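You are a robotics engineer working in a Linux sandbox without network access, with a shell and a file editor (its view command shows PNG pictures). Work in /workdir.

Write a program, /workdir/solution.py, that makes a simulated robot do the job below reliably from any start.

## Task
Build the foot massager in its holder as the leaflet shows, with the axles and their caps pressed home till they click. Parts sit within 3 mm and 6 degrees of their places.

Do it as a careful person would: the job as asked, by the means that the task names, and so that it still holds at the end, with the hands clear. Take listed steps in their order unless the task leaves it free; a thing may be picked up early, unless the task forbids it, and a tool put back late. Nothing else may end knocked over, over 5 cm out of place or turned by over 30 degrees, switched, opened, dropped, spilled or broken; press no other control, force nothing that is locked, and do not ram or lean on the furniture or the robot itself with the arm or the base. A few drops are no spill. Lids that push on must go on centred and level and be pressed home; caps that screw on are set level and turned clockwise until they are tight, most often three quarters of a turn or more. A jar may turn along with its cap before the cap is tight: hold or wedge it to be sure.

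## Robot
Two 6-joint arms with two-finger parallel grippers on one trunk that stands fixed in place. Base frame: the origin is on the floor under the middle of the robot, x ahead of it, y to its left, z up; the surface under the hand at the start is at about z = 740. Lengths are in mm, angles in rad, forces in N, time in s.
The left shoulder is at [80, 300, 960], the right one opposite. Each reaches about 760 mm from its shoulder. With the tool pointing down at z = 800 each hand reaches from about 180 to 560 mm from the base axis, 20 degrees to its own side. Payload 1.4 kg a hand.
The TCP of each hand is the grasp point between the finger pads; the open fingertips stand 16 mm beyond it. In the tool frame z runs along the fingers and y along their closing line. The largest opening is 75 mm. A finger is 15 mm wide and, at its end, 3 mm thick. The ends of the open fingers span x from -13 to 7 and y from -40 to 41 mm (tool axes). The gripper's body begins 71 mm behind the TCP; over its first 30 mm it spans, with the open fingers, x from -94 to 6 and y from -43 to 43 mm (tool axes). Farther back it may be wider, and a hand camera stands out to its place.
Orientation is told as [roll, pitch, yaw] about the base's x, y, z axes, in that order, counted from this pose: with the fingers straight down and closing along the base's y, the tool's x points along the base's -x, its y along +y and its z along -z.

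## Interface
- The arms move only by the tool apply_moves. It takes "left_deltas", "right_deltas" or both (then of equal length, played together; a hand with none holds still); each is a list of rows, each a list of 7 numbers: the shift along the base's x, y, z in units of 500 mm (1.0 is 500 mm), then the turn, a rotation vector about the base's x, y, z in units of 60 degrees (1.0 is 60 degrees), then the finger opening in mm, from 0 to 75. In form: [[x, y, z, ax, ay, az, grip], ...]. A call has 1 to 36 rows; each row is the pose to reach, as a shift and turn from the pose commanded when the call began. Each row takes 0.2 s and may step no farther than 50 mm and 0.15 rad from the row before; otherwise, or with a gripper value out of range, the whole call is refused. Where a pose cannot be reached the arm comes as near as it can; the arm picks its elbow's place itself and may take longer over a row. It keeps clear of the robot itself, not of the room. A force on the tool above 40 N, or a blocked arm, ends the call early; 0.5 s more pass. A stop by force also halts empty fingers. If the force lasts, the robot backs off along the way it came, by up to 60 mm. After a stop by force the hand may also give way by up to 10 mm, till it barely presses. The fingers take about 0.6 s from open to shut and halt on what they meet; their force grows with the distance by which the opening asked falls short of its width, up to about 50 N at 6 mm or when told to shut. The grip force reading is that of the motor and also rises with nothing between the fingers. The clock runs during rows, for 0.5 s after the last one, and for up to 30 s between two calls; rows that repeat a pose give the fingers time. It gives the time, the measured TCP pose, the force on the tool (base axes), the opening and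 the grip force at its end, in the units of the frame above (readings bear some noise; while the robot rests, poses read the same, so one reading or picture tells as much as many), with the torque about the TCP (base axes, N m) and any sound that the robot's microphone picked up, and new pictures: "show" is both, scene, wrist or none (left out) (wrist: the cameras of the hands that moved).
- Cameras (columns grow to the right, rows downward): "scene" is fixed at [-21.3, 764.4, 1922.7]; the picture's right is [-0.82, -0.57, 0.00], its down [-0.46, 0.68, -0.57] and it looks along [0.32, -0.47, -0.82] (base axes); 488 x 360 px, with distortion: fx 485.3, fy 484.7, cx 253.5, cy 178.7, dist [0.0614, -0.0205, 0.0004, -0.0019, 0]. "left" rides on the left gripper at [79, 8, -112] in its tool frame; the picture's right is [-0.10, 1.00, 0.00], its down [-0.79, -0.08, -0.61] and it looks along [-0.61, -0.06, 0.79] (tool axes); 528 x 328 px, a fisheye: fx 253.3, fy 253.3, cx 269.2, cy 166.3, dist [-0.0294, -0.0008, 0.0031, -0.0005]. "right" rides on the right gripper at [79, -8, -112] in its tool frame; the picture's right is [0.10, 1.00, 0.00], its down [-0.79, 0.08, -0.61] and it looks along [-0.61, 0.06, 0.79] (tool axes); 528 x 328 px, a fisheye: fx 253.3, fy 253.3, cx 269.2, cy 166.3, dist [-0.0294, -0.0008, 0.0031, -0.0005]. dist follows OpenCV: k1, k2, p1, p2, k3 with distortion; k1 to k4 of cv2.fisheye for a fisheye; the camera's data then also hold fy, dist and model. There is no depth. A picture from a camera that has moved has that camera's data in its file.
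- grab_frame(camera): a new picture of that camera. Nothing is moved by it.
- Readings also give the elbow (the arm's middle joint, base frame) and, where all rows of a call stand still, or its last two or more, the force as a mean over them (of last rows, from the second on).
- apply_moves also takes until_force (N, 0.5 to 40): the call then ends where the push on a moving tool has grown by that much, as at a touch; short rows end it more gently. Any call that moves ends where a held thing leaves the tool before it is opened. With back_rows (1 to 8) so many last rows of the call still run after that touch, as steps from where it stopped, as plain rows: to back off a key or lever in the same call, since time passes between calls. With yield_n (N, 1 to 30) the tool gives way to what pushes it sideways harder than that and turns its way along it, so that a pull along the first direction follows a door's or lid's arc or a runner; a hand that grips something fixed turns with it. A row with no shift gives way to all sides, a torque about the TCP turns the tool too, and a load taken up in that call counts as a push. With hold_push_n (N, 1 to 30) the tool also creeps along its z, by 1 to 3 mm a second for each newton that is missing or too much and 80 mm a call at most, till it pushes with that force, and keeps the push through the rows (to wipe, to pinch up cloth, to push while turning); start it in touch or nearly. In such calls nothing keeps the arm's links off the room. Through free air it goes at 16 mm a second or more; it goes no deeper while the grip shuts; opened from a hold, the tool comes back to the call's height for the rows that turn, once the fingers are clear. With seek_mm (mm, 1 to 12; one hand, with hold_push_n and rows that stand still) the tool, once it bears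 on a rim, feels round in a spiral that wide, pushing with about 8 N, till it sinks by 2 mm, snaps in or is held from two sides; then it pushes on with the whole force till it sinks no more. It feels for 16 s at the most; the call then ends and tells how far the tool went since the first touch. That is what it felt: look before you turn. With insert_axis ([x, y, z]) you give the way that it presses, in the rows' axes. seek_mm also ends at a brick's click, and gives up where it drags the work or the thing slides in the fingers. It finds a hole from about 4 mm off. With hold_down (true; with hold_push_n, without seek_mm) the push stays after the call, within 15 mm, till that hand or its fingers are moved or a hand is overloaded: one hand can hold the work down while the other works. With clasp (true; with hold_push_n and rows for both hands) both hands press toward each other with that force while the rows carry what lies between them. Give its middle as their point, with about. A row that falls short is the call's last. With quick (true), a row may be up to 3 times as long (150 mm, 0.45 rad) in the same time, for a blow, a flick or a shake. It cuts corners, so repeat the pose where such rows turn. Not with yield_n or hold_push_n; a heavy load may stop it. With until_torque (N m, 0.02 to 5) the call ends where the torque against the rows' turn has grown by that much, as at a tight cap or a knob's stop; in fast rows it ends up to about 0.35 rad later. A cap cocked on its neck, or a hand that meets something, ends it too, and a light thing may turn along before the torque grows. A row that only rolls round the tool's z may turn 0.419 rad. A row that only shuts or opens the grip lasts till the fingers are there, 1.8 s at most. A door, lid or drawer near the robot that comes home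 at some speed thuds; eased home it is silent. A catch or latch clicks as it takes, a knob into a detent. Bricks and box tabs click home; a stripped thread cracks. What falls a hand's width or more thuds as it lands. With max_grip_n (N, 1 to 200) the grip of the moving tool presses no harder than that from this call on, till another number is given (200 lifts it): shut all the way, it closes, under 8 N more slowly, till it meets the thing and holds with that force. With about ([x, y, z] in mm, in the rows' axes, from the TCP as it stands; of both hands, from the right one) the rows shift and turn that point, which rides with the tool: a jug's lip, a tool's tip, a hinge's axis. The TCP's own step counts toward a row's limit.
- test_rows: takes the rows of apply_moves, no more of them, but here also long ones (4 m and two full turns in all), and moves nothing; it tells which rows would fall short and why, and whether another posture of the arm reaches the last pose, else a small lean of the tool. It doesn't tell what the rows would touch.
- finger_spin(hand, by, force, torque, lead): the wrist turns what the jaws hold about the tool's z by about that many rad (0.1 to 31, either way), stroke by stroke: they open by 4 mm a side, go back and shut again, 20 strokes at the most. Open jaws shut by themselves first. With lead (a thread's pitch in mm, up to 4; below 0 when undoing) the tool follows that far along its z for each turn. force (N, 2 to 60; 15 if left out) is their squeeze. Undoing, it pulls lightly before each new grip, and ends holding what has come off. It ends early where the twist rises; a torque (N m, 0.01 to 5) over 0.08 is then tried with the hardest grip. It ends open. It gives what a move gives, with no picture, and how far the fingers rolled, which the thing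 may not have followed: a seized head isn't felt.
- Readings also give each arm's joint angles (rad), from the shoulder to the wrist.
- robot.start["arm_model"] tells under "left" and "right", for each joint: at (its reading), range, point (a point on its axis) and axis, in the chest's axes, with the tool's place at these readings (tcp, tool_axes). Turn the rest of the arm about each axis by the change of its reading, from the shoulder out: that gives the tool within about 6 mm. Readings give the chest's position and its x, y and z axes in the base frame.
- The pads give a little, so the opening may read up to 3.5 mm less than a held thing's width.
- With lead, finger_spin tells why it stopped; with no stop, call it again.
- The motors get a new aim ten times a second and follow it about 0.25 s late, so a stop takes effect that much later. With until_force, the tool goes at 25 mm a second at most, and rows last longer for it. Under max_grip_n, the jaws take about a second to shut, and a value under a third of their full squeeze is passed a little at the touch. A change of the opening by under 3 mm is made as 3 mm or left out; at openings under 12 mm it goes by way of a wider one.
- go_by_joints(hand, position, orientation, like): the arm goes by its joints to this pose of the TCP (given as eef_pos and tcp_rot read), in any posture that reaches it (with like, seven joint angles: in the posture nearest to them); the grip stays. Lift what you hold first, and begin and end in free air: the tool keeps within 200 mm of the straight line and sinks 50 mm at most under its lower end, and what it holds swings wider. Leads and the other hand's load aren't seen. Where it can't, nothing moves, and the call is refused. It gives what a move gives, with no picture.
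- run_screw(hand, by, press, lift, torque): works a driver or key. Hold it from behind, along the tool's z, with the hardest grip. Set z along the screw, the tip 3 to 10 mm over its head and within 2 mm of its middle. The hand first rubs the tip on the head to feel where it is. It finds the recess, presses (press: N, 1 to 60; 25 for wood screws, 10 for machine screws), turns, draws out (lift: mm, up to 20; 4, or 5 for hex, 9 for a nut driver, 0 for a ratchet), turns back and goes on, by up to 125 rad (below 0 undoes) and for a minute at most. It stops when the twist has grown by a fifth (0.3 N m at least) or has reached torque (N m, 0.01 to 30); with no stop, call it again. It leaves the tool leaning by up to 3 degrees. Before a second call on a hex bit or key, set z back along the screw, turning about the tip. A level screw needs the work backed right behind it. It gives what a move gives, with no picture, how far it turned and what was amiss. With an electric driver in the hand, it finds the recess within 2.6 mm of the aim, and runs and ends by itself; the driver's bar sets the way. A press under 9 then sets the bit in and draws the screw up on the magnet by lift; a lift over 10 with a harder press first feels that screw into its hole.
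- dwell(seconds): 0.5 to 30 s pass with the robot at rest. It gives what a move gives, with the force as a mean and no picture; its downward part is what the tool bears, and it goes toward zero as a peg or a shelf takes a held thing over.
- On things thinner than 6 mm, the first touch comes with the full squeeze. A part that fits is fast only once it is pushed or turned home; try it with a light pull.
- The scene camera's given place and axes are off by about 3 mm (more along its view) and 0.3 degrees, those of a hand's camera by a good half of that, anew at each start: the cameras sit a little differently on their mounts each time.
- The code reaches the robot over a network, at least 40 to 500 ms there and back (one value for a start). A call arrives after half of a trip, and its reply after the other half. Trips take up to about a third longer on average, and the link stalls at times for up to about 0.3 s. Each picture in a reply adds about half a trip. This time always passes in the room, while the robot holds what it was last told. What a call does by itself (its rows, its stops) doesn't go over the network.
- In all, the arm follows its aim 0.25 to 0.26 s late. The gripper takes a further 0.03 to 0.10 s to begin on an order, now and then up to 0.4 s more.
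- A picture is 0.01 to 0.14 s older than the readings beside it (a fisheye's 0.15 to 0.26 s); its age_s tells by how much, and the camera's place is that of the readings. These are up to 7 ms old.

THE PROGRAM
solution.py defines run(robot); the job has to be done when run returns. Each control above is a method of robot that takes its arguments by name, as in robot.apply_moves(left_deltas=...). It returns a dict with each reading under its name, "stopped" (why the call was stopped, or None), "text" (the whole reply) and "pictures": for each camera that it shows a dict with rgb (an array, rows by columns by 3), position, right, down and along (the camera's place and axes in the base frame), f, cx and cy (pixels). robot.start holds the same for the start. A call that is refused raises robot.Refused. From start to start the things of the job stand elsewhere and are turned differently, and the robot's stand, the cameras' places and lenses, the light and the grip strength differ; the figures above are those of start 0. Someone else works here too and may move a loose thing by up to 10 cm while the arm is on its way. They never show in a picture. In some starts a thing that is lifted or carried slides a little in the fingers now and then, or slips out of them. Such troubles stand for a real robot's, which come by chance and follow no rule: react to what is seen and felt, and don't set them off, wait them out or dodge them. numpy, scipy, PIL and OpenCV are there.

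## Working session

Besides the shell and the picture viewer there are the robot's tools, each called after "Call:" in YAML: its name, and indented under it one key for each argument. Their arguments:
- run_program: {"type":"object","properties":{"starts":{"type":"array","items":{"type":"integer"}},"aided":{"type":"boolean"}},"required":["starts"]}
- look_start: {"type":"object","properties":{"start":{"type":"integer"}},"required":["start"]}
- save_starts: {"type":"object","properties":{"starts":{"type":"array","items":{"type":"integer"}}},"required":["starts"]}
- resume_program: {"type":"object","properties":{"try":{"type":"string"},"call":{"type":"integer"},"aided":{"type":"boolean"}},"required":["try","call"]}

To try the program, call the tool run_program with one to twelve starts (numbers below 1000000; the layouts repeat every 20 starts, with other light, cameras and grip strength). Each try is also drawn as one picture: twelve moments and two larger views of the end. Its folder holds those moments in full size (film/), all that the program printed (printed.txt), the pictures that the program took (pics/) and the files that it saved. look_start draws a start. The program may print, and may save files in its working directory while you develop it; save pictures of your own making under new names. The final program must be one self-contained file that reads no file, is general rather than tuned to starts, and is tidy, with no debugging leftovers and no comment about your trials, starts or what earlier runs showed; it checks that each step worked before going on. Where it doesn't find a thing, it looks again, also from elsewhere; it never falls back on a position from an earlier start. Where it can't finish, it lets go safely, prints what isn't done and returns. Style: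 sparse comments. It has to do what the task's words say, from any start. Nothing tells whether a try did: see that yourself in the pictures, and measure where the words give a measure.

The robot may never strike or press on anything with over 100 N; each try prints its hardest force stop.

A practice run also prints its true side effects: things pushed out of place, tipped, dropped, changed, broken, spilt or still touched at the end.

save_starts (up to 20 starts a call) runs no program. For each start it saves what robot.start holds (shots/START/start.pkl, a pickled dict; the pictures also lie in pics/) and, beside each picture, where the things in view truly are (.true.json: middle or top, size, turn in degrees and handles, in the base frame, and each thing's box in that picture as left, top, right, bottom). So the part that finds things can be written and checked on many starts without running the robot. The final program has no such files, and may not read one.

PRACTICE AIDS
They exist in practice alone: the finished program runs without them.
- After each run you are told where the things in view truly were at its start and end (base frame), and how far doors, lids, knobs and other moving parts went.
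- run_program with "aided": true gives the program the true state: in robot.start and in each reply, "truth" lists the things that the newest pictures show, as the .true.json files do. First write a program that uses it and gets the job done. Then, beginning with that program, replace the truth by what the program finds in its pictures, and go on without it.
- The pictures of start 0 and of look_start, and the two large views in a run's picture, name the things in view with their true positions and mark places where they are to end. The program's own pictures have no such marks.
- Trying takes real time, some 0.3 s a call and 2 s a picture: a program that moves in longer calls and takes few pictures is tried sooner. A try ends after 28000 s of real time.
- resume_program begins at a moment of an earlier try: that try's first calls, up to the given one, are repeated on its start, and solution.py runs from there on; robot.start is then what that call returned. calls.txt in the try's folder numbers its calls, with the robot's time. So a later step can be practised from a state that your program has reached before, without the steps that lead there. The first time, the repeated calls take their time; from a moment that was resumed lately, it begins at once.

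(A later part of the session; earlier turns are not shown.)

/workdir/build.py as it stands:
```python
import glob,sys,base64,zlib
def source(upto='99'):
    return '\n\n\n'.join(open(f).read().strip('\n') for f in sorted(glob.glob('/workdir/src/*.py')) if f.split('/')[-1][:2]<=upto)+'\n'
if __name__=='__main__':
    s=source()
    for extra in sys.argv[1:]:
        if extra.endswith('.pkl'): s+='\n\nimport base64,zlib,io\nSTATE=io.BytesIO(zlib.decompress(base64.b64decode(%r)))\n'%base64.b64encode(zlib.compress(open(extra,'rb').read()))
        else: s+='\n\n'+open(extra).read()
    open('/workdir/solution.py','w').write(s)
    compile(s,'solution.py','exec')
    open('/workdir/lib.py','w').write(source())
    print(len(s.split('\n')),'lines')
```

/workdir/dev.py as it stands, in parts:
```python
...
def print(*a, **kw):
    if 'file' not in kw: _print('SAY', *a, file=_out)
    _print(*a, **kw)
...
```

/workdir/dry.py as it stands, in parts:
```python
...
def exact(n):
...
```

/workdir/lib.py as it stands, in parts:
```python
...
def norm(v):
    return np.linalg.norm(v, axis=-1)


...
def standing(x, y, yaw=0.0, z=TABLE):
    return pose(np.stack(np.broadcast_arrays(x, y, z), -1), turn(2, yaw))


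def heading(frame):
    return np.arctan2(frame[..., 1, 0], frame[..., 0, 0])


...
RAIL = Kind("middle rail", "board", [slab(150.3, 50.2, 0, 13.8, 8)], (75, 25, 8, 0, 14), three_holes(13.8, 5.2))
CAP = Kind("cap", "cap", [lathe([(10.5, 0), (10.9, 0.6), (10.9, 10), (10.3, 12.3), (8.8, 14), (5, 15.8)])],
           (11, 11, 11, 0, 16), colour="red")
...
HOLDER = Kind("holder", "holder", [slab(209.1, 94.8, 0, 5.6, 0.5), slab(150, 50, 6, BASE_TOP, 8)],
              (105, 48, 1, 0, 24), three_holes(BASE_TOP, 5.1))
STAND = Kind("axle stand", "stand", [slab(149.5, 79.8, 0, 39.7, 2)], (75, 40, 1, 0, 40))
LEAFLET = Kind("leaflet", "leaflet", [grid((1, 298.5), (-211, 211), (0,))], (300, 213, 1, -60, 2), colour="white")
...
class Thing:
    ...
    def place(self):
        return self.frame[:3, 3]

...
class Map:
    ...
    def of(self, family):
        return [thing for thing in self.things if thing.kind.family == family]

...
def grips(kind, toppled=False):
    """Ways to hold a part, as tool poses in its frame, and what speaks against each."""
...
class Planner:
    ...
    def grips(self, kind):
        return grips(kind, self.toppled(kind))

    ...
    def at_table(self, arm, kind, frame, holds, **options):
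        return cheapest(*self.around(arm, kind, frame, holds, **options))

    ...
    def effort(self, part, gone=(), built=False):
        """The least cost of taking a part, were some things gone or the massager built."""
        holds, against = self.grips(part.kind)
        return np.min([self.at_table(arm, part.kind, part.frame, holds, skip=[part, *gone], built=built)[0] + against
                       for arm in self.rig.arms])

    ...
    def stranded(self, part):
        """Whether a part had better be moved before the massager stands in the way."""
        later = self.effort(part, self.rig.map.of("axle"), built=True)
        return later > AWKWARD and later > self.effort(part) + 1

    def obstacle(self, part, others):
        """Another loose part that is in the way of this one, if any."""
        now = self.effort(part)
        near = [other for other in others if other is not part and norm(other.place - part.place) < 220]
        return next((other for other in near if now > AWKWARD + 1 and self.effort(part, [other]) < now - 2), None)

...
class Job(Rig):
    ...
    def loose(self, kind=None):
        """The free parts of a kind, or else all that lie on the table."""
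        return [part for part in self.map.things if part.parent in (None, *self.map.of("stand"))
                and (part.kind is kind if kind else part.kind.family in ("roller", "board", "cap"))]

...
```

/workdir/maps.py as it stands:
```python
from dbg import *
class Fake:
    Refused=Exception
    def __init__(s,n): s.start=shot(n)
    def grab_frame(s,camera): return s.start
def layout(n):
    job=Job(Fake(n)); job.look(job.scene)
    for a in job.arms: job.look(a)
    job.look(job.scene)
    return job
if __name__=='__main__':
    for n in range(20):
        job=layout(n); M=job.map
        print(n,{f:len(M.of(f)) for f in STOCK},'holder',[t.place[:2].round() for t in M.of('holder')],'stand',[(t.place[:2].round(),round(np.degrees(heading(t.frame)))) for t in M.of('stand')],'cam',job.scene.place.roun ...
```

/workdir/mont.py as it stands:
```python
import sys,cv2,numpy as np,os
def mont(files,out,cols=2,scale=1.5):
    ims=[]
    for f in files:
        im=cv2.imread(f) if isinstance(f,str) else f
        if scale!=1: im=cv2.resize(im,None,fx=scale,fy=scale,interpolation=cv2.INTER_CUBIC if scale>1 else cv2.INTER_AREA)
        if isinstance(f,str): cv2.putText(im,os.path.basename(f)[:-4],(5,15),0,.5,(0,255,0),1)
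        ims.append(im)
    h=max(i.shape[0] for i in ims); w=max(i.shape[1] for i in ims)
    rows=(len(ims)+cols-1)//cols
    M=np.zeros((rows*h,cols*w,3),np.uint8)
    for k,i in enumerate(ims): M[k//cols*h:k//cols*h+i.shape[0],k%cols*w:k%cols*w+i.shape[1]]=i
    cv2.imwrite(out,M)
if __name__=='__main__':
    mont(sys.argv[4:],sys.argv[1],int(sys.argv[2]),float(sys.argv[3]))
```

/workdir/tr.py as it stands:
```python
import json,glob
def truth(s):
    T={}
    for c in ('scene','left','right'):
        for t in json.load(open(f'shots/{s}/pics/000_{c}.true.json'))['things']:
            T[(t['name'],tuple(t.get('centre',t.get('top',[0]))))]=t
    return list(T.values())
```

```bash
cd /workdir && cat dry.py; cat t22.py; cat dev.py; cat exp4.py; cat off.py
```

```text
from maps import *
import sys,os
def exact(n):
    f='/tmp/layout%d.pkl'%n
    if not os.path.exists(f):
        M=layout(n).map
        keep=[(t.kind.name,t.frame) for t in M.things if t.kind in (HOLDER,STAND,CAP,LEAFLET)]
        T=truth(n)
        ax=[np.array(t['centre']) for t in T if 'axle' in t['name']]
        if not M.of('stand'):
            d=ax[1]-ax[0]; keep.append((STAND.name,standing(*ax[1][:2],np.arctan2(d[1],d[0]))))
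        keep+=[(t['name'],standing(*t['centre'][:2],np.radians(t['yaw']))) for t in T if 'axle' not in t['name']]
        pickle.dump(keep,open(f,'wb'))
    job=Job(Fake(n)); M=job.map
    K={k.name:k for k in (RIBBED,KNOBBED,END,RAIL,CAP,HOLDER,STAND,LEAFLET)}
    for name,frame in pickle.load(open(f,'rb')):
        t=M.add(Thing(K[name],frame),np.ones(6))
        if t.kind is STAND:
            for k in (-1,0,1): M.add(Thing(AXLE,pose([k*STAND_PITCH,0,8]),t),np.ones(6))
    job.holder=M.of('holder')[0]
    for a in job.arms:
        a.q=job.perch(a,-25); a.nudge(np.zeros(len(a.index)))
    return job
def draw(job,title=''):
    im=np.full((330,660,3),255,np.uint8)
    P=lambda p: np.rint(np.c_[330-p[:,1]/2,400-p[:,0]/2]).astype(np.int32)
    cv2.fillPoly(im,[P(np.array([[0,-440],[160,-440],[160,440],[0,440]]))],(200,200,200))
    for x in range(200,800,100): cv2.line(im,*map(tuple,P(np.array([[x,-700],[x,700]])).tolist()),(230,230,230))
    for y in range(-600,700,100): cv2.line(im,*map(tuple,P(np.array([[150,y],[800,y]])).tolist()),(230,230,230) if y else (180,180,180))
    col={RIBBED:(0,180,220),KNOBBED:(0,60,120),END:(0,180,220),RAIL:(0,60,120),CAP:(0,0,255),HOLDER:(0,160,0),STAND:(200,0,200),LEAFLET:(255,200,200),AXLE:(0,0,0)}
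    for t in sorted(job.map.things,key=lambda t:-t.kind.block[0]):
        cv2.fillPoly(im,[cv2.convexHull(P(t.hulls()[0]))],col[t.kind])
    cv2.putText(im,title,(5,25),0,.8,(0,0,0),2)
    return im
def move(job,parts,seat,now):
    arm,part,goal=job.plan.fetch(parts,seat,now)
    hold=inverse(goal)@part.frame; text=''
    room=job.clearance(arm,arm.posture(goal[None]),OPENING[part.kind.family],skip=[part],alone=True)[0]
    part.parent,part.local,arm.load=arm,hold,part
    try:
        action,end=job.plan.deliver(arm,seat,now)
        text+=arm.side[0]+('<%d>'%room if room<4 else '')
        if action=='pass':
            give,take=job.plan.meeting(arm,seat)
            hold=inverse(take)@give@hold; arm.load=None; arm=job.other(arm)
            part.parent,part.local,arm.load=arm,hold,part
            action,end=job.plan.deliver(arm,seat); text+='>'+arm.side[0]
    except Trouble:
        job.map.remove(part); raise
    finally: arm.load=None
    if action=='fit':
        c=job.plan.at_seat(arm,seat,inverse(hold)[None])[0][0]
        if c>1.5: text+='%d'%c
        if seat.kind in PUSH:
            m=arm.might(arm.posture(end[None]))[0]
            if m<PUSH[seat.kind]-4: text+='(%d)'%m
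        part.parent,part.local=job.holder,seat.local; seat.part=part
    else: part.parent,part.local=None,end@hold
    return text
def dry(n,shift=(0,0)):
    t0=time.process_time()
    job=exact(n); M=job.map
    for t in M.things:
        if not t.parent: t.local=shifted(t.local,np.r_[shift,0])
    if min(t.hulls()[0][:,0].min() for t in M.things)<135 or not(365<job.holder.place[0]<545 and -260<job.holder.place[1]<170): return
    out=[]
    for k in range(6):
        part=next(filter(job.plan.stranded,job.loose()),None)
        if not part: break
        at=part.place[:2].round()
        try: out.append('S%s'%at+move(job,[part],job.seat_for(part),False)+str(part.place[:2].round()))
        except Trouble as e: out.append('S!%s'%at)
    for step in job.steps:
        for seat in step[::-1]:
            text=''
            for k in range(4):
                try:
                    parts=job.loose(seat.kind)
                    if not parts: text+='?'; break
                    if len(parts)==1:
                        o=job.plan.obstacle(parts[0],job.loose())
                        if o: text+='O'+move(job,[o],job.seat_for(o),False)+'.'
                    text+=move(job,parts,seat,True)
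                    if seat.part: break
                except Trouble as e:
                    text+='!'+str(e)[:12]+str([p.place[:2].round().tolist() for p in parts]); break
            out.append(text)
        out.append('|')
    print(n,shift if any(shift) else '',' '.join(out),'%.0fs'%(time.process_time()-t0),flush=True)
if __name__=='__main__':
    for n in map(int,sys.argv[1:]): dry(n)
from dry import *
import sys
job=exact(19); M=job.map
for t in list(M.things):
    if t.kind.family in('roller','cap','board','axle') or t.kind is STAND: 
        if t in M.things: M.remove(t)
kind={'r':KNOBBED,'a':AXLE,'c':CAP}[sys.argv[1]]
seat=[s for s in job.seats if s.kind is kind][-1]
for r in (300,400,500,560,600,630,660,690,720):
    a=np.radians(-30); p=np.array([60+r*np.cos(a),-300+r*np.sin(a)])
    row=[]
    t=M.add(Thing(kind,standing(*p)),np.ones(6)); up=job.plan.effort(t); M.remove(t)
    for rest in lying(kind,360 if kind is CAP else 180,30 if kind is CAP else 15):
        t=M.add(Thing(kind,standing(*p,a)@rest),np.ones(6)); t.fallen=True
        job.plan.orient(t); row.append(job.plan.effort(t)); M.remove(t)
    print(r,'up %.1f'%up,' '.join('%4.1f'%c for c in row),flush=True)
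# ---- development aids (never part of the final program)
import pickle, time
np.set_printoptions(precision=2, suppress=True, linewidth=200)
_out = open('log.txt', 'w', buffering=1)
def log(*a): print(*a, file=_out)
def overlay(M, view, k=2):
    M.stage(view)
    im = cv2.resize(np.clip(view.rgb[..., ::-1], 0, 255).astype(np.uint8), None, fx=k, fy=k, interpolation=cv2.INTER_CUBIC)
    for t in view.things:
        c = (0, 255, 0) if t.kind in (RIBBED, END) else (255, 255, 0) if t.kind in (KNOBBED, RAIL) else (255, 0, 255)
        if t.clash > .15: c = (0, 0, 255)
        for h in t.hulls() + [carry(t.frame, h) for h in t.kind.holes]:
            p = view.project(outline(h, view.eye, 0.005)[0])
            for a in np.rint(((p + .5) * k - .5) * 8).astype(np.int32)[::2]: cv2.circle(im, tuple(map(int, a)), 4, c, -1, cv2.LINE_AA, 3)
    return im
CAP_CALLS, CAP_WALL = 1100, 4200
class Spy:
    def __init__(s, robot):
        s.r, s.start, s.Refused, s.n, s.last = robot, robot.start, robot.Refused, 0, robot.start
    def __getattr__(s, name):
        def call(**kw):
            if s.n > CAP_CALLS or time.time() - T0 > CAP_WALL: raise RuntimeError('ABORT')
            o = getattr(s.r, name)(**kw); s.n += 1
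            if name != 'grab_frame': s.last = o
            if 'truth' in o: s.truth = o['truth']
            extra = [l for l in o['text'].split('\n') if l and not l.startswith(('left_', 'right_', 'clock', 'chest', 'left joints', 'right joints', 'stops so'))] if name != 'grab_frame' else []
            extra += [k for k in o if not k.startswith(('left', 'right', 'clock', 'chest', 'text', 'stopped', 'pictures', 'truth', 'heard', 'stops so'))] if name != 'grab_frame' else []
            if extra or o.get('stopped'): log('   #%d' % s.n, extra)
            return o
        return call
_measure = Rig.measure
def measure(self, *mounts, **kw):
    t0 = time.process_time()
    before = [m.frame.copy() for m in mounts]
    views = _measure(self, *mounts, **kw)
    for v, b in zip(views, before):
        name = getattr(v.mount, 'side', 'scene')
        cv2.imwrite('o%03d_%s.jpg' % (self.robot.n, name), overlay(self.map, v), [cv2.IMWRITE_JPEG_QUALITY, 85])
        g = gap(v.mount.frame, b); load = getattr(v.mount, 'load', None)
        log('  look #%d %s moved %s %.2fdeg sup %s %s %.1fs' % (self.robot.n, name, g[:3].round(1), np.degrees(norm(g[3:])),
              ''.join('%d' % min(9, t.support * 10) for t in v.things), '' if not load else 'load %s %s %.2f' % (load.local[:3, 3].round(1), (load.local[:3, 2] * 57).round(1), load.support), time.process_time() - t0))
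    return views
Rig.measure = measure
_look = Rig.look
def look(self, mount):
    old = set(self.map.things)
    views = _look(self, mount)
    text = ''.join(' +%s%s%s' % (t.kind.name[:3], t.place[:2].round(), '%s%.2f' % (t.frame[:3, 2], t.support) if t.fallen else '') for t in self.map.things if t not in old) + ''.join(' -%s%s' % (t.kind.name[:3], t.place[:2].round()) for t in old if t not in self.map.things)
    if text: log('  MAP #%d' % self.robot.n, text if len(text) < 200 else len(self.map.things))
    return views
Rig.look = look

_settle = Rig.settle
def settle(self, arm, goal, point, slack, *more):
    n = self.robot.n; miss = lambda: (lever(arm.frame[:3, :3] @ point) @ gap(goal, arm.frame)) * [1, 1, 1, 57, 57, 57]
    m0 = miss(); ok = _settle(self, arm, goal, point, slack, *more)
    log('  settle #%d' % self.robot.n, ok, self.robot.n - n, 'calls', m0.round(1), '->', miss().round(1))
    return ok
Rig.settle = settle

_send = Rig.send
TRACE = []
def send(self, arm, aims, *a, **kw):
    q0, a0 = arm.q.copy(), arm.aim.copy()
    try: return _send(self, arm, aims, *a, **kw)
    finally:
        print(self.robot.n, arm.side, len(aims), 'daim', ((arm.aim - a0) * 1000).round(1), 'dq', ((arm.q - q0) * 1000).round(1), 'lag', ((arm.aim - arm.q) * 1000).round(), 'F', arm.force, 'tau', tau(self, arm), 'q', arm.q, file=_moves)
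_moves = open('moves.txt', 'w', buffering=1)
Rig.send = send

def tau(job, arm):
    o = job.robot.last
    return -arm.jacobian(arm.q).T @ np.r_[np.array(o.get(arm.side + '_mean force', o[arm.side + '_force'])) / 1000, o[arm.side + '_moment']]

T0 = time.time()
KINDS = dict(RIBBED=RIBBED, KNOBBED=KNOBBED, END=END, RAIL=RAIL, CAP=CAP, AXLE=AXLE, HOLDER=HOLDER, STAND=STAND, LEAFLET=LEAFLET)
def checkpoint(job):
    log('CHECKPOINT', job.robot.n, 'clock', job.robot.last['clock'], 'wall %.0f cpu %.0f' % (time.time() - T0, time.process_time()))
    def enc(o):
        if isinstance(o, Kind): return ('kind', [k for k, v in KINDS.items() if v is o][0])
        if isinstance(o, Spy): return ('robot',)
        if type(o).__name__ in ('Job', 'Map', 'Arm', 'Thing', 'Seat', 'Planner'):
            if id(o) not in table: table[id(o)] = None; table[id(o)] = (type(o).__name__, {k: enc(v) for k, v in vars(o).items()})
            return ('obj', id(o))
        if isinstance(o, list): return ('list', [enc(v) for v in o])
        return ('raw', o)
    table = {}; root = enc(job)
    pickle.dump((root, table, job.robot.n), open('state%04d.pkl' % job.robot.n, 'wb'))
def restore(path, robot):
    root, table, n = pickle.load(open(path, 'rb') if isinstance(path, str) else path)
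    objs = {k: object.__new__(globals()[c]) for k, (c, _) in table.items()}
    def dec(e): return KINDS[e[1]] if e[0] == 'kind' else robot if e[0] == 'robot' else objs[e[1]] if e[0] == 'obj' else [dec(v) for v in e[1]] if e[0] == 'list' else e[1]
    for k, (c, v) in table.items(): vars(objs[k]).update({a: dec(b) for a, b in v.items()})
    if robot: robot.n = n
    for o in objs.values():
        for a, b in {'Thing': dict(fallen=False, examined=False), 'Map': dict(lost=[]), 'Job': dict(slips=0, sought=0),
                     'Seat': dict(misses=0, hover=60.0 if getattr(o, 'kind', 0) is AXLE else 30.0)}.get(type(o).__name__, {}).items(): vars(o).setdefault(a, b)
    return dec(root)

def wrap(cls, name, after=None, before=None):
    inner = getattr(cls, name)
    def outer(self, *a, **kw):
        if before: before(self, *a)
        out = inner(self, *a, **kw)
        if after: after(self, out, *a)
        return out
    setattr(cls, name, outer)
wrap(Job, 'advance', before=lambda j, seat: checkpoint(j))
wrap(Job, 'set_aside', before=lambda j, part: (checkpoint(j), log('ASIDE', part.kind.name, part.place.round())))
wrap(Job, 'take', lambda j, o, arm, *a: log('  width', arm.width, 'in hand', arm.load.local[:3, 3], arm.load.local[:3, 2], round(arm.load.support, 2)))
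wrap(Planner, 'fetch', lambda p, o, parts, seat, *a: log('PLAN #%d' % p.rig.robot.n, seat, o[0].side, o[1].place.round(), o[2][:3, 2]))
wrap(Planner, 'deliver', lambda p, o, arm, *a: o[0] == 'fit' or log('RELAY', o[0], o[0] == 'leave' and (o[1] @ arm.load.local)[:3, 3].round()))
wrap(Planner, 'meeting', lambda p, o, arm, *a: log('MEET', o[0][:3, 3].round(), o[0][:3, 2], o[1][:3, 3].round(), o[1][:3, 2]))
wrap(Job, 'survey', lambda j, o: log('SURVEY #%d' % j.robot.n, {f: len(j.map.of(f)) for f in [*STOCK, 'leaflet']}, sum(t.kind is RIBBED for t in j.map.things)))
Job.off = lambda j, arm, seat: carry(inverse(j.mouth(seat)), arm.load.place).round(1)
Job.offp = lambda j, arm, seat: carry(inverse(j.mouth(seat, True)), arm.load.place)[:2].round(1)
wrap(Job, 'dip', lambda j, o, arm, seat, *a: log('  dipped #%d' % j.robot.n, j.off(arm, seat), j.offp(arm, seat), 'F', arm.force))
wrap(Job, 'true_up', lambda j, o, arm, seat: j.robot.n > j.n0 and log('  trued #%d' % j.robot.n, j.robot.n - j.n0, j.offp(arm, seat), 'F', arm.force), before=lambda j, *a: setattr(j, 'n0', j.robot.n))
wrap(Planner, 'take_over', lambda p, o, part: log('TAKEOVER', o[1].side, o[0][:3, 2]))
wrap(Job, 'attach', before=lambda j, arm, seat, eyes: setattr(Job, 'seat', seat))
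wrap(Job, 'press', lambda j, o, arm, *a: log('  pressed #%d' % j.robot.n, o, arm.might(arm.q[None]), j.off(arm, j.seat), j.offp(arm, j.seat), lean(arm.load.frame).round(1), 'F', arm.force))
wrap(Job, 'inspect', lambda j, o, step: log('  seated', *[str(j.offset(s).round(1)) + '%.1f' % s.part.support for s in step if s.part], '' if step[0].kind is AXLE else 'tips ' + ' '.join(str(j.offset(s)[:2].round(1)) for s in j.steps[0])))
wrap(Job, 'redo', before=lambda j, seat: log('REDO #%d' % j.robot.n, seat, j.offset(seat).round(1)))
wrap(Map, 'register', lambda M, o, views, body, spread: o and log('  registered', getattr(body, 'side', 'thing'), o[1][:3].round(1), np.degrees(o[1][3:]).round(1)))
_print = print
def print(*a, **kw):
    if 'file' not in kw: _print('SAY', *a, file=_out)
    _print(*a, **kw)
PULSES = open('pulses.txt', 'w', buffering=1)
def _pulse(arm, o, step): arm.lastpulse = (arm.q.copy(), arm.aim - arm.q, o[1] - arm.q)
wrap(Arm, 'pulse', _pulse)
wrap(Arm, 'learn', before=lambda arm, step, went: _print(arm.sign, *np.r_[np.concatenate(arm.lastpulse), step, went, arm.drag(arm.q), arm.weight(arm.q)].round(5), file=PULSES))
SHADE = open('shade.txt', 'w', buffering=1)
def _judge(M, o, view, thing):
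    if thing.kind.family in SHADES and not thing.parent and (M.bare(view, thing, 2.5) or 0) < 0.15 and unit(view.eye - thing.place)[2] > 0.6:
        points, outward = outline(thing.hulls()[0], view.eye, 2.0 / view.focal[0])
        top = thing.hulls()[0].mean(0); top[2] = 2 * top[2] - TABLE
        inner, outer = view.project(top + (points - top) * [0.55, 0.55, 0]), view.project(points + 12 * outward)
        clear = (view.pick(view.blue | ~view.valid, inner, 1) == 0) & (view.pick(view.robot, inner) == 0) & (view.pick(view.crowd, inner) == 1)
        cl = view.pick(view.blue, outer) > 0
        if clear.sum() > 5 and cl.sum() > 5:
            own = [np.percentile(view.pick(view.rgb[..., k], inner)[clear], 60) for k in range(3)]
            cloth = [np.percentile(view.pick(view.rgb[..., k], outer)[cl], 70) for k in range(3)]
            _print(id(thing), thing.kind.family, getattr(view.mount, 'side', 'scene'), *thing.place[:2].round(), round(norm(view.eye - thing.place)), *np.round(own + cloth), *np.median(view.rgb[view.blue], 0).round(), file=SHADE)
wrap(Map, 'judge', _judge)
def run(robot):
    import traceback
    job = restore(STATE, Spy(robot)) if 'STATE' in globals() else Job(Spy(robot))
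    try:
        try: job.build(); print('DONE')
        except Trouble as e: log(traceback.format_exc()); print('FAILED', e)
        job.withdraw()
    except Exception as e:
        log(traceback.format_exc()); print('FAILED', e)
    log('END wall %.0f cpu %.0f' % (time.time() - T0, time.process_time()))
# offline access to a run: pictures by call number, checkpoints
from dbg import *
import glob,re,os
KINDS = dict(RIBBED=RIBBED, KNOBBED=KNOBBED, END=END, RAIL=RAIL, CAP=CAP, AXLE=AXLE, HOLDER=HOLDER, STAND=STAND, LEAFLET=LEAFLET)
def restore(path, robot=None):
    root, table, n = pickle.load(open(path, 'rb'))
    objs = {k: object.__new__(getattr(L,c)) for k, (c, _) in table.items()}
    def dec(e): return KINDS[e[1]] if e[0] == 'kind' else robot if e[0] == 'robot' else objs[e[1]] if e[0] == 'obj' else [dec(v) for v in e[1]] if e[0] == 'list' else e[1]
    for k, (c, v) in table.items(): vars(objs[k]).update({a: dec(b) for a, b in v.items()})
    job=dec(root)
    if hasattr(job,'work'):
        job.holder=job.work.parent; job.failures=0; job.seats=[s for st in job.steps for s in st]
        for t in job.map.things:
            t.tries=0
            if t.parent is job.work: t.parent=job.holder
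    return job
class Run:
    def __init__(s,run,start):
        s.dir=f'/workdir/runs/{int(run):03d}_start{start}'
        grabs=[int(l.split()[0]) for l in open(s.dir+'/calls.txt') if 'grab_frame' in l]
        pics=sorted([f for f in glob.glob(s.dir+'/pics/*.png') if '/000_' not in f],key=lambda f:int(os.path.basename(f).split('_')[0]))
        s.pics=dict(zip(grabs[-len(pics):],pics)); s.states=sorted(int(f[-8:-4]) for f in glob.glob(s.dir+'/state*.pkl'))
        from an10 import parse
        s.moves=parse(s.dir+'/moves.txt')
    def cam(s,n): return s.pics[n].split('_')[-1][:-4]
    def pic(s,n):
        p=json.load(open(s.pics[n][:-3]+'json')); p['rgb']=cv2.imread(s.pics[n])[...,::-1].copy(); return p
    def job(s,n): return restore(s.dir+'/state%04d.pkl'%max(k for k in s.states if k<=n))
    def pose_arms(s,job,n):
        for arm in job.arms:
            m=[m for m in s.moves if m[1]==arm.side and m[0]<=n]
            if m:
                arm.aim=m[-1][8]+m[-1][5]/1000; arm.lag=m[-1][5]/1000; arm.reckon(arm.forward(m[-1][8]),m[-1][8])
    def view(s,job,n):
        p=s.pic(n); c=s.cam(n)
        if c=='scene': return View(p,job.scene,np.eye(4))
        arm=job.arms[c=='right']; reading=camera_frame(p)@inverse(arm.camera); q=arm.backward(reading)
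        arm.aim=q+getattr(arm,'lag',0); arm.wobble*=0; arm.reckon(reading,q)
        job.map.fade(arm.index[-6:],0); job.map.loosen(arm,np.r_[0*FAULT_SPREAD,WOBBLE])
        return View(p,arm,arm.camera)
```

```bash
cd /workdir && cat maps.py dbg.py | head -80; cat src/70*.py
```

```text
from dbg import *
class Fake:
    Refused=Exception
    def __init__(s,n): s.start=shot(n)
    def grab_frame(s,camera): return s.start
def layout(n):
    job=Job(Fake(n)); job.look(job.scene)
    for a in job.arms: job.look(a)
    job.look(job.scene)
    return job
if __name__=='__main__':
    for n in range(20):
        job=layout(n); M=job.map
        print(n,{f:len(M.of(f)) for f in STOCK},'holder',[t.place[:2].round() for t in M.of('holder')],'stand',[(t.place[:2].round(),round(np.degrees(heading(t.frame)))) for t in M.of('stand')],'cam',job.scene.place.round())
import sys,pickle,json,time,importlib,types
import numpy as np, cv2
import build
L=types.ModuleType('lib'); sys.modules['lib']=L
exec(compile(build.source(),'lib.py','exec'),L.__dict__); open('/workdir/lib.py','w').write(build.source())
from lib import *
from mont import mont
from tr import truth
np.set_printoptions(precision=2,suppress=True,linewidth=200)
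def shot(s): return pickle.load(open(f'/workdir/shots/{s}/start.pkl','rb'))
def overlay(M,view,k=2,arms=True):
    M.stage(view)
    im=cv2.resize(np.clip(view.rgb[...,::-1],0,255).astype(np.uint8),None,fx=k,fy=k,interpolation=cv2.INTER_CUBIC)
    def poly(h,c):
        p=view.project(outline(h,view.eye,0.005)[0]); cv2.polylines(im,[np.rint(((p+.5)*k-.5)*8).astype(np.int32)],True,c,1,cv2.LINE_AA,3)
    for t in view.things:
        c=(0,255,0) if t.kind in (RIBBED,END) else (255,255,0) if t.kind in (KNOBBED,RAIL) else (255,0,255)
        if t.clash>.15: c=(0,0,255)
        for h in t.hulls()+[carry(t.frame,h) for h in t.kind.holes]: poly(h,c)
    if arms:
        cs,_=cv2.findContours(cv2.resize(view.robot,None,fx=k,fy=k,interpolation=0),cv2.RETR_LIST,cv2.CHAIN_APPROX_SIMPLE); cv2.drawContours(im,cs,-1,(0,200,255),1)
    return im
def masks(view):
    im=np.zeros(view.shape+(3,),np.uint8); im[view.blue]=(200,80,0); im[view.white]=(255,255,255); im[view.wood]=(0,160,200); im[view.red]=(0,0,255); return im
def setup(st):
    M=Map(); A={s:Arm(s,st) for s in ('left','right')}
    for a in A.values(): M.add(a,np.r_[FAULT_SPREAD,WOBBLE]); M.arms.append(a)
    S=M.add(Thing(None,camera_frame(st['pictures']['scene'])),[4,4,4,.006,.006,.006])
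    return M,A,S
def rests(kind):
    if kind is HOLDER: return standing(0,0,np.radians([86,90,94]),0)
    if kind.family in('board','stand'): return standing(0,0,np.radians(np.arange(0,180,5)),0)
    return [np.eye(4)]
JERK = np.array([0.001, 0.002, 0.002, 0.002, 0.0015, 0.002])
ASTRAY = np.r_[0.1 * FAULT_SPREAD, np.repeat([3, 0.012], 3)]


class Rig:
    """The robot with its map: looking, and moving clear of what is known."""

    def __init__(self, robot):
        self.robot, self.map, self.sounds = robot, Map(), ""
        self.arms = self.map.arms = [Arm(side, robot.start) for side in ("left", "right")]
        for arm in self.arms:
            self.map.add(arm, np.r_[FAULT_SPREAD, WOBBLE])
        self.scene = self.map.add(Thing(None, camera_frame(robot.start["pictures"]["scene"])), np.repeat([4, 0.006], 3))
        self.holder, self.draw = None, np.random.default_rng(0)

    def other(self, arm):
        return self.arms[arm is self.arms[0]]

    def view(self, mount):
        if mount is self.scene:
            return View(self.robot.grab_frame(camera="scene")["pictures"]["scene"], mount, np.eye(4))
        picture = self.robot.grab_frame(camera=mount.side)["pictures"][mount.side]
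        crept = camera_frame(picture) @ inverse(mount.camera)
        if norm(gap(crept, mount.reading) * np.repeat([1, 300], 3)) > 2:
            mount.reckon(crept, mount.q)
        return View(picture, mount, mount.camera)

    def measure(self, *mounts):
        views = [self.view(mount) for mount in mounts]
        self.map.fit(views, astray=[(arm, ASTRAY) for arm in self.arms if arm in mounts])
        return views

    def look(self, mount):
        """Takes a picture and brings the map up to date: what it gainsays goes, and what is new is added."""
        view, = self.measure(mount)
        if mount is not self.scene and not self.trusts(view):
            return
        for thing in [thing for thing in self.map.things if not thing.parent and thing is not self.holder]:
            thing.strikes = 0 if thing.support > 0.5 else thing.strikes + (thing.shown > 20 and thing.support < 0.3)
            if (thing.gainsaid or thing.strikes > 2) and thing.kind is not LEAFLET:
                toppled = thing.fallen or self.map.lost and thing.seen > 2 and thing.kind is not STAND
                (self.map.lose if toppled else self.map.remove)(thing)
        self.map.restock(view)
        self.map.detect(view)
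        if self.map.of("holder") and not self.map.of("leaflet"):
            self.map.find_leaflet(view, self.map.of("holder")[0])

    def trusts(self, view):
        votes = [1 if thing.support > 0.5 and thing.clash < 0.1 else -1 if thing.gainsaid else 0
                 for thing in view.things if thing.parent not in self.arms]
        return sum(votes) >= 0 and np.trace(self.map.vagueness(view.mount)[1][3:, 3:]) < 0.015 ** 2

    def order(self, arm, aim, control, **arguments):
        try:
            reply = getattr(self.robot, control)(**arguments)
        except self.robot.Refused as why:
            raise Trouble(f"a move was refused ({why})") from why
        short = reply["stopped"] or ("out of reach" if "out of reach" in reply["text"] else None)
        before, arm.aim = arm.reading, aim
        for each in self.arms:
            each.read(reply)
        share = 0.97 * np.exp(-norm(gap(arm.reading, before) * SELF_SPAN) / 150)
        arm.wobble *= share
        arm.nudge(np.zeros(len(arm.index)))
        self.map.fade(arm.index[-6:], share)
        self.map.loosen(arm, np.r_[0 * FAULT_SPREAD, WOBBLE * np.sqrt(1 - share ** 2)])
        self.sounds += str(reply.get("heard", ""))
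        if short:
            for each in self.arms:
                each.aim, each.adrift = each.q.copy(), True
            raise Trouble(f"the {arm.side} arm was stopped ({short})")

    def send(self, arm, aims, rest=1):
        for each in self.arms:
            if each.adrift:
                self.anchor(each)
        rows = arm.rows(aims)
        self.order(arm, aims[-1], "apply_moves", **{arm.side + "_deltas": rows + rows[-1:] * rest})

    def anchor(self, arm):
        """After a stop the commanded pose of neither arm is known; a move on the spot sets it anew."""
        frame = arm.forward(arm.q)
        with contextlib.suppress(Trouble):
            self.order(arm, arm.q.copy(), "go_by_joints", hand=arm.side, position=frame[:3, 3].tolist(),
                       orientation=Rotation.from_matrix(frame[:3, :3] @ DOWN).as_euler("xyz").tolist(),
                       like=np.insert(arm.q, 2, 0).tolist())
        arm.adrift = False

    def ease(self, arm):
        self.send(arm, arm.spaced(np.array([arm.aim, arm.q]), 15))

    def drive(self, arm, postures, pace=30):
        aims = arm.spaced(arm.aims(postures), pace)
        for part in np.array_split(aims, (len(aims) + 32) // 33):
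            self.send(arm, part)
            lag = arm.aim - arm.q
            if np.any(np.abs(lag) > 2 * arm.drag(arm.q) + 0.025) and norm(arm.jacobian(arm.q) @ lag * SELF_SPAN) > 17:
                self.ease(arm)
                raise Trouble(f"the {arm.side} arm was held back")

    def glide(self, arm, goal, pace=15):
        """Moves the hand straight to the goal, or as far as it reaches."""
        postures = arm.line(goal)
        postures = postures[np.cumprod(arm.leeway(postures) > min(arm.leeway(arm.angles) - 0.005, 0.03)) > 0]
        if len(postures):
            self.drive(arm, postures, pace)

    def settle(self, arm, goal, point, slack, along=None):
        """Edges the hand on, with the fewest joints, until its point (tool frame) is within slack of the goal's.

        What lies along the given step counts only as height. Tells how many moves it took.
        """
        sets = grid(*[(0, 1)] * 6)[1:]
        count = np.eye(6) if along is None else np.eye(6) - np.outer(along / along[2] - np.eye(6)[2], np.eye(6)[2])
        for moves in range(14):
            measure = count @ lever(arm.frame[:3, :3] @ point) / slack[:, None]
            miss = measure @ gap(goal, arm.frame)
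            if norm(miss) < 1 + 0.07 * moves:
                return moves
            slope = measure @ arm.jacobian(arm.q)
            steps = sets * (np.linalg.pinv(slope * sets[:, None]) @ miss)
            cost = norm(steps @ slope.T - miss) ** 2 + sets @ (norm(slope.T) * JERK) ** 2
            step = steps[cost.argmin()]
            step, before = step * min(1, 0.02 / np.abs(step).max()), arm.q
            self.send(arm, arm.pulse(step), rest=0)
            arm.learn(step, arm.q - before)
        if norm((miss * slack)[:2]) > 7:
            raise Trouble(f"the {arm.side} arm does not get to its place")
        return moves

    def grip(self, arm, opening):
        arm.grip = float(opening)
        try:
            self.send(arm, arm.aim[None])
        except Trouble:
            self.send(arm, arm.aim[None])

    def clearance(self, arm, q, opening, load=None, skip=(), extra=(), alone=False, floor=TABLE):
        """For each posture, the least distance of the arm and its load from anything else."""
        centres, radii = arm.balls(q, int(opening), load)
        low = (radii < 5) | (np.arange(len(radii)) >= len(radii) - (0 if load is None else len(load)))
        least = (centres[..., 2] - radii + 12 * low).min(1) - floor
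        blocks = [(thing.frame, thing.kind.block) for thing in self.map.things
                  if thing not in skip and thing.parent not in (self.arms if alone else [arm])]
        for frame, block in [*blocks, *extra, *FIXTURES]:
            back = inverse(frame)
            rough = block_distance(carry(back, centres[:, UPPER_BALLS::12]), block).min(1)
            near = rough < least.clip(max=60) + 150
            if near.any():
                room = block_distance(carry(back, centres[near, UPPER_BALLS:]), block) - radii[UPPER_BALLS:]
                least[near] = np.minimum(least[near], room.min(1))
        if not alone:
            other = self.other(arm)
            theirs, sizes = other.balls(other.angles, int(other.width))
            big = sizes > 8.5
            theirs, sizes = np.vstack([theirs[big], other.frame[:3, 3]]), np.r_[sizes[big], 25 + other.width / 2]
            big = radii > 4
            rough = cdist(centres[:, :UPPER_BALLS + 16].reshape(-1, 3), theirs[::4]).reshape(len(q), -1).min(1)
            for k in np.flatnonzero(rough < 290):
                least[k] = min(least[k], (cdist(centres[k, big], theirs) - sizes - radii[big, None]).min() - 42)
        return least

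    def route(self, arm, goal):
        """Postures that lead to the goal, by way of at most three others, with room to spare."""
        start, load = arm.angles, arm.load_balls()
        ends = self.clearance(arm, np.array([start, goal]), arm.width, load, floor=TABLE + 30)

        def eased(q, top):
            frame = arm.forward(q)
            rise, (share, choice) = max(top - frame[2, 3], 0) * UP, self.draw.random(2)
            if choice < 0.35:
                return arm.backward(shifted(frame, choice * rise - (30 + 120 * share) * frame[:3, 2]))
            return arm.backward(shifted(frame, rise + 260 * share ** 2 * unit((arm.base - frame[:3, 3]) * [1, 1, 0])))

        options = [[]]
        for _ in range(150):
            top = self.draw.uniform(830, 1130)
            vias = [eased(start, top), eased(goal, top)]
            waist = self.draw.normal((start[0] + goal[0]) / 2, 0.3)
            perch = self.perch(arm, np.degrees(waist), np.degrees(goal[5] / 2))
            options += [vias, [vias[0]], [vias[1]], [(vias[0] + vias[1]) / 2], [vias[0], perch, vias[1]]]
        options = [np.array([start, *(via.clip(JOINT_LOW + 0.08, JOINT_HIGH - 0.08) for via in vias), goal])
                   for vias in options]
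        spans = [norm(np.diff(corners, axis=0) * [450, 450, 350, 220, 180, 130]) for corners in options]
        best, best_room = None, -1e9
        order = np.argsort([span.sum() + 40 * len(span) for span in spans])
        for k in order[np.unique(np.r_[0, np.linspace(0, len(order) - 1, 90)].astype(int))]:
            way = np.r_[0, np.cumsum(spans[k] + 1e-6)]
            marks = np.union1d(np.linspace(0, way[-1], int(way[-1] / 22) + 2), way)
            postures = np.stack([np.interp(marks, way, joint) for joint in options[k].T], 1)
            wanted = np.minimum(np.minimum(ends[0] + 0.12 * marks, ends[1] + 0.12 * (way[-1] - marks)) - 1.5, 28)
            room = (self.clearance(arm, postures, arm.width, load, floor=TABLE + 30) - wanted).min()
            if room > best_room:
                best, best_room = postures[1:], room
            if room > 0:
                break
        if best_room < -8:
            raise Blocked(f"the {arm.side} arm has no free way")
        return best

    def travel(self, arm, goal):
        """Moves the arm to a posture; the other one makes way if it has to."""
        try:
            postures = self.route(arm, goal)
        except Blocked:
            self.park(self.other(arm))
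            postures = self.route(arm, goal)
        self.drive(arm, postures)

    def park(self, arm, waist=-25):
        if np.abs(arm.angles - self.perch(arm, waist)).max() < 0.05:
            return
        try:
            self.drive(arm, self.route(arm, self.perch(arm, waist)))
        except Blocked:
            for each in (self.other(arm), arm):
                self.drive(each, self.route(each, self.perch(each, waist if each is arm else -25)))

    def asides(self, arm):
        """Two perches, well apart, that hide the least of the table from the scene camera."""
        waists = np.arange(-80, 21, 10)
        spots = grid(np.arange(220, 641, 35), np.arange(-560, 561, 40), (TABLE + 20,))
        centres, radii = arm.balls(np.array([self.perch(arm, waist) for waist in waists]), 75)
        misses = norm(np.cross(centres[:, radii > 10, None] - self.scene.place, unit(spots - self.scene.place)))
        covered = (misses < radii[radii > 10, None] + 10).any(1)
        hidden = covered @ np.exp(-(spots[:, 1] / 450) ** 2) + np.abs(waists + 25) / 50
        best = waists[hidden.argmin()]
        return best, waists[(hidden + 1e3 * (np.abs(waists - best) < 45)).argmin()]

    def perch(self, arm, waist, roll=0.0):
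        """A high posture near the shoulder, turned toward the middle by waist."""
        q = arm.backward(pose(arm.base + [270, 0, 85], tool(0, 14)))
        return q + np.radians([waist, 0, 0, 0, 0, roll])

    @staticmethod
    def apart(arm, q, avoid):
        centres, radii = arm.balls(q, int(arm.width))
        return all((cdist(centres, theirs) - sizes - radii[:, None]).min() > 75 for theirs, sizes in avoid)

    def observe(self, arm, targets, worth, avoid=()):
        """Takes the camera to the free place of most worth that shows all the targets, if there is one."""
        q = self.draw.uniform([-1.2, -0.6, 0.7, 0, 0.9, -1.85], [1.5, 1.3, 2.8, 1.45, 2.25, 1.85], (40000, 6))
        q[:, 3] = np.pi - q[:, 1] - q[:, 2] - q[:, 3]
        q = np.vstack([arm.angles, q[arm.leeway(q) > 0.1]])
        cameras = arm.truly(q) @ arm.camera
        eyes = cameras[:, None, :3, 3]
        rays = unit((targets - eyes) @ cameras[:, :3, :3])
        shows = (rays[..., 2] > 0.64) & (rays[..., 1] > -0.5) & ((rays[..., 1] < -0.06) | (np.abs(rays[..., 0]) > 0.6))
        order = np.flatnonzero((shows & ~shelved(eyes, targets - eyes)).all(1))
        order = order[np.argsort(-worth(eyes[order, 0]) - 0.7 * (order == 0))][:600]
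        free = (k for k in order if self.apart(arm, q[k], avoid) and self.clearance(arm, q[k:k + 1], arm.width)[0] > 25)
        for k in itertools.islice(free, 4):
            try:
                if k:
                    self.drive(arm, self.route(arm, q[k]))
                    self.ease(arm)
                return True
            except Blocked:
                pass
        return False
```

```bash
cd /workdir && python3 mont.py /tmp/m.png 2 1.5 runs/046_start66/pics/368_right.png runs/046_start66/pics/370_scene.png runs/046_start66/pics/373_scene.png runs/046_start66/pics/383_scene.png
```

```text
(no output)
```

View /tmp/m.png

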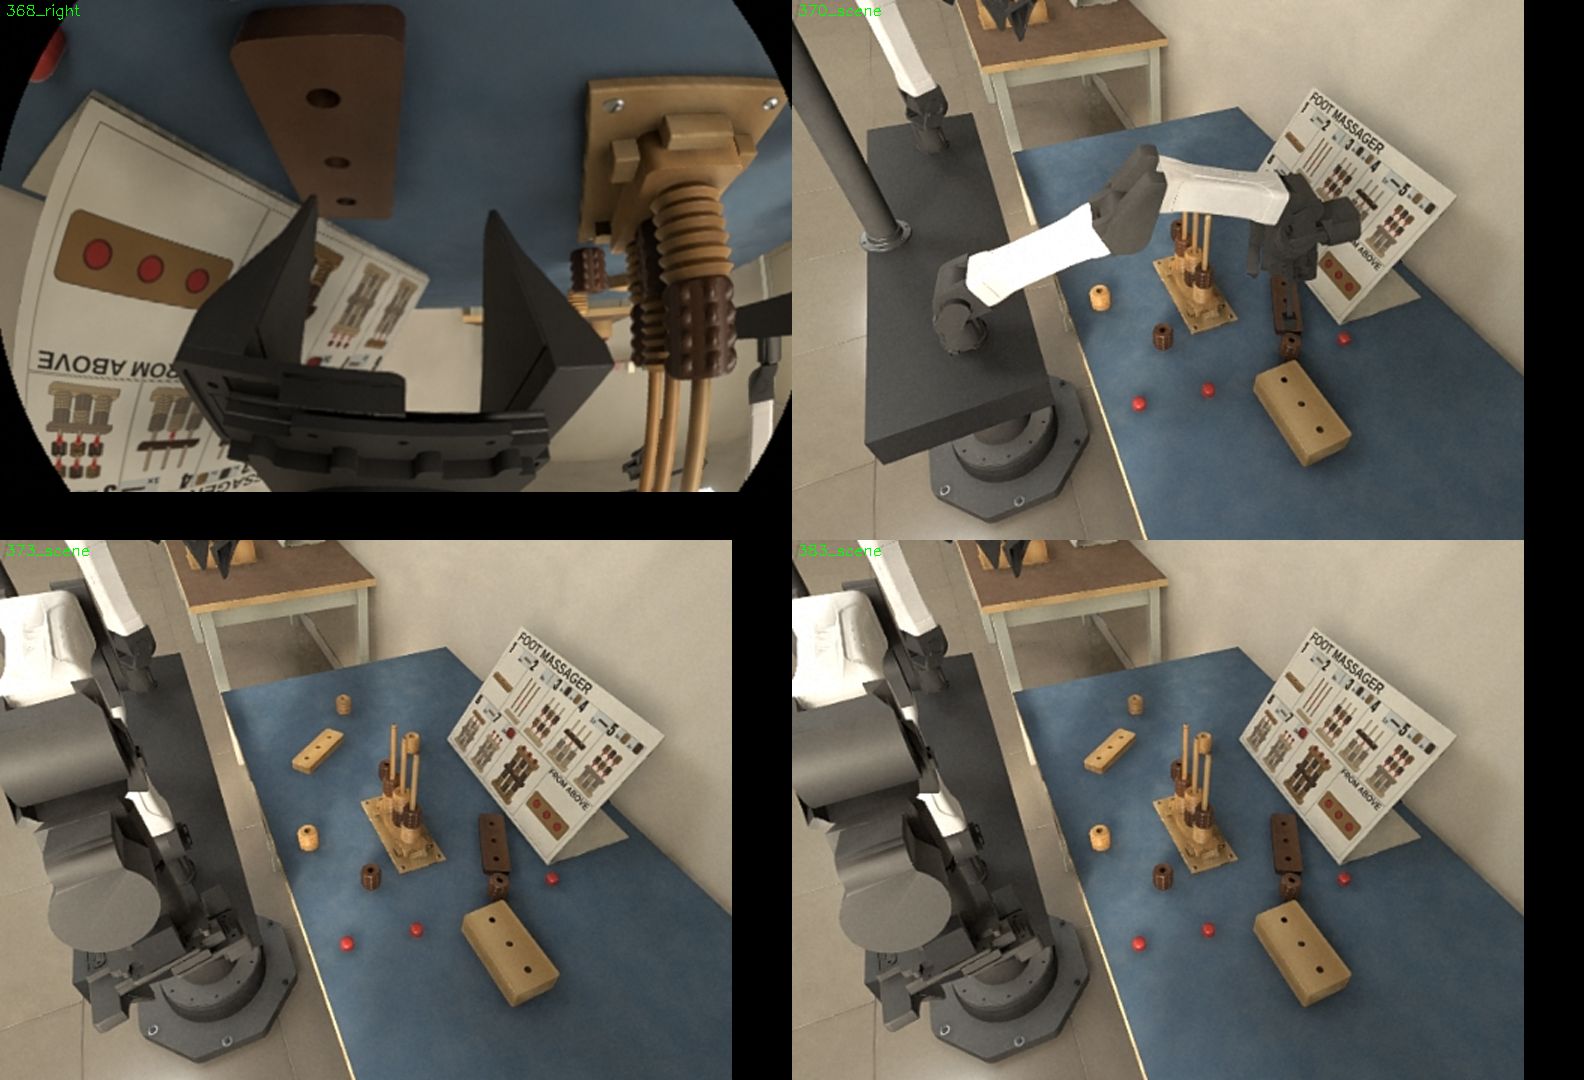

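```bash
cd /workdir && cat > t23.py <<'E'
from dry import *
job=exact(6); M=job.map
print([(t.kind.name,t.place[:2].round().tolist(),round(np.degrees(heading(t.frame)))) for t in M.things if t.kind in (LEAFLET,CAP,HOLDER,STAND)])
rail=[t for t in M.things if t.kind is RAIL][0]
def near(p): return min(M.things,key=lambda t:norm(t.place[:2]-p))
for s,a in zip(job.steps[0],M.of('axle')):
    a.parent,a.local=job.holder,s.local; s.part=a
for s,p in zip(job.steps[1]+job.steps[2],[(562,80),(475,-420),(444,-617),(347,-132),(379,-276),(344,-593)]):
    t=near(np.array(p)); t.parent,t.local=job.holder,s.local; s.part=t
seat=job.steps[3][0]
P=job.plan
holds,against=P.grips(RAIL)
def show(tag,gone=()):
    for arm in job.arms:
        c=P.at_table(arm,RAIL,rail.frame,holds,skip=[rail,*gone])[0]
        print(tag,arm.side,[(tuple(holds[k][[0],3].round()),round(np.degrees(np.arccos(-holds[k][2,2]))),round(c[k],1)) for k in np.flatnonzero(np.isfinite(c))])
show('orig')
print(P.stranded(rail),P.effort(rail),P.effort(rail,built=True))
rail.local=standing(632,-357,np.radians(63))
show('moved')
for t in M.things:
    if t is not rail and not t.parent and norm(t.place-rail.place)<400: show('without '+t.kind.name+str(t.place[:2].round()),[t])
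show('none',list(M.things))
print('obstacle',P.obstacle(rail,job.loose()))
E
python3 t23.py
```

```text
[('holder', [481.0, -249.0], 90), ('axle stand', [533.0, -574.0], -87), ('cap', [688.0, -473.0], 1), ('cap', [409.0, -476.0], 0), ('cap', [291.0, -455.0], 0), ('leaflet', [707.0, -227.0], -1)]
orig left []
orig right [((np.float64(-16.0),), 30, np.float64(3.6)), ((np.float64(30.0),), 30, np.float64(5.4)), ((np.float64(-17.0),), 20, np.float64(5.6)), ((np.float64(6.0),), 20, np.float64(2.1)), ((np.float64(29.0),), 20, np.float64(1.6)), ((np.float64(27.0),), 10, np.float64(1.7)), ((np.float64(-63.0),), 25, np.float64(0.8)), ((np.float64(-64.0),), 30, np.float64(0.3)), ((np.float64(-27.0),), 30, np.float64(1.8)), ((np.float64(-65.0),), 35, np.float64(0.2)), ((np.float64(-28.0),), 35, np.float64(0.7)), ((np.float64(-5.0),), 35, np.float64(7.8)), ((np.float64(-66.0),), 40, np.float64(1.1)), ((np.float64(-29.0),), 40, np.float64(12.2)), ((np.float64(-6.0),), 40, np.float64(2.5)), ((np.float64(-66.0),), 45, np.float64(9.9)), ((np.float64(16.0),), 50, np.float64(3.9)), ((np.float64(15.0),), 55, np.float64(11.5))]
False 0.5056520962397683 0.5504830449078153
moved left []
moved right []
without holder[ 481. -249.] left []
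without holder[ 481. -249.] right []
without axle stand[ 533. -574.] left []
without axle stand[ 533. -574.] right [((np.float64(-30.0),), 50, np.float64(2.7)), ((np.float64(-7.0),), 50, np.float64(4.3)), ((np.float64(-68.0),), 55, np.float64(13.2)), ((np.float64(-31.0),), 55, np.float64(12.3)), ((np.float64(-8.0),), 55, np.float64(12.2))]
without cap[ 688. -473.] left []
without cap[ 688. -473.] right []
without cap[ 409. -476.] left []
without cap[ 409. -476.] right []
without cap[ 291. -455.] left []
without cap[ 291. -455.] right []
without leaflet[ 707. -227.] left []
without leaflet[ 707. -227.] right []
without ribbed roller[ 296. -217.] left []
without ribbed roller[ 296. -217.] right []
without knobbed roller[ 374. -352.] left []
without knobbed roller[ 374. -352.] right []
without knobbed roller[ 576. -460.] left []
without knobbed roller[ 576. -460.] right [((np.float64(15.0),), 55, np.float64(12.2))]
without knobbed roller[516. -90.] left []
without knobbed roller[516. -90.] right []
without ribbed roller[610. -20.] left []
without ribbed roller[610. -20.] right []
none left []
none right [((np.float64(-30.0),), 50, np.float64(2.7)), ((np.float64(-7.0),), 50, np.float64(3.0)), ((np.float64(-68.0),), 55, np.float64(13.2)), ((np.float64(-31.0),), 55, np.float64(12.3)), ((np.float64(-8.0),), 55, np.float64(12.2)), ((np.float64(15.0),), 55, np.float64(12.2))]
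obstacle <lib.Thing object at 0x7efd33e06510>
```

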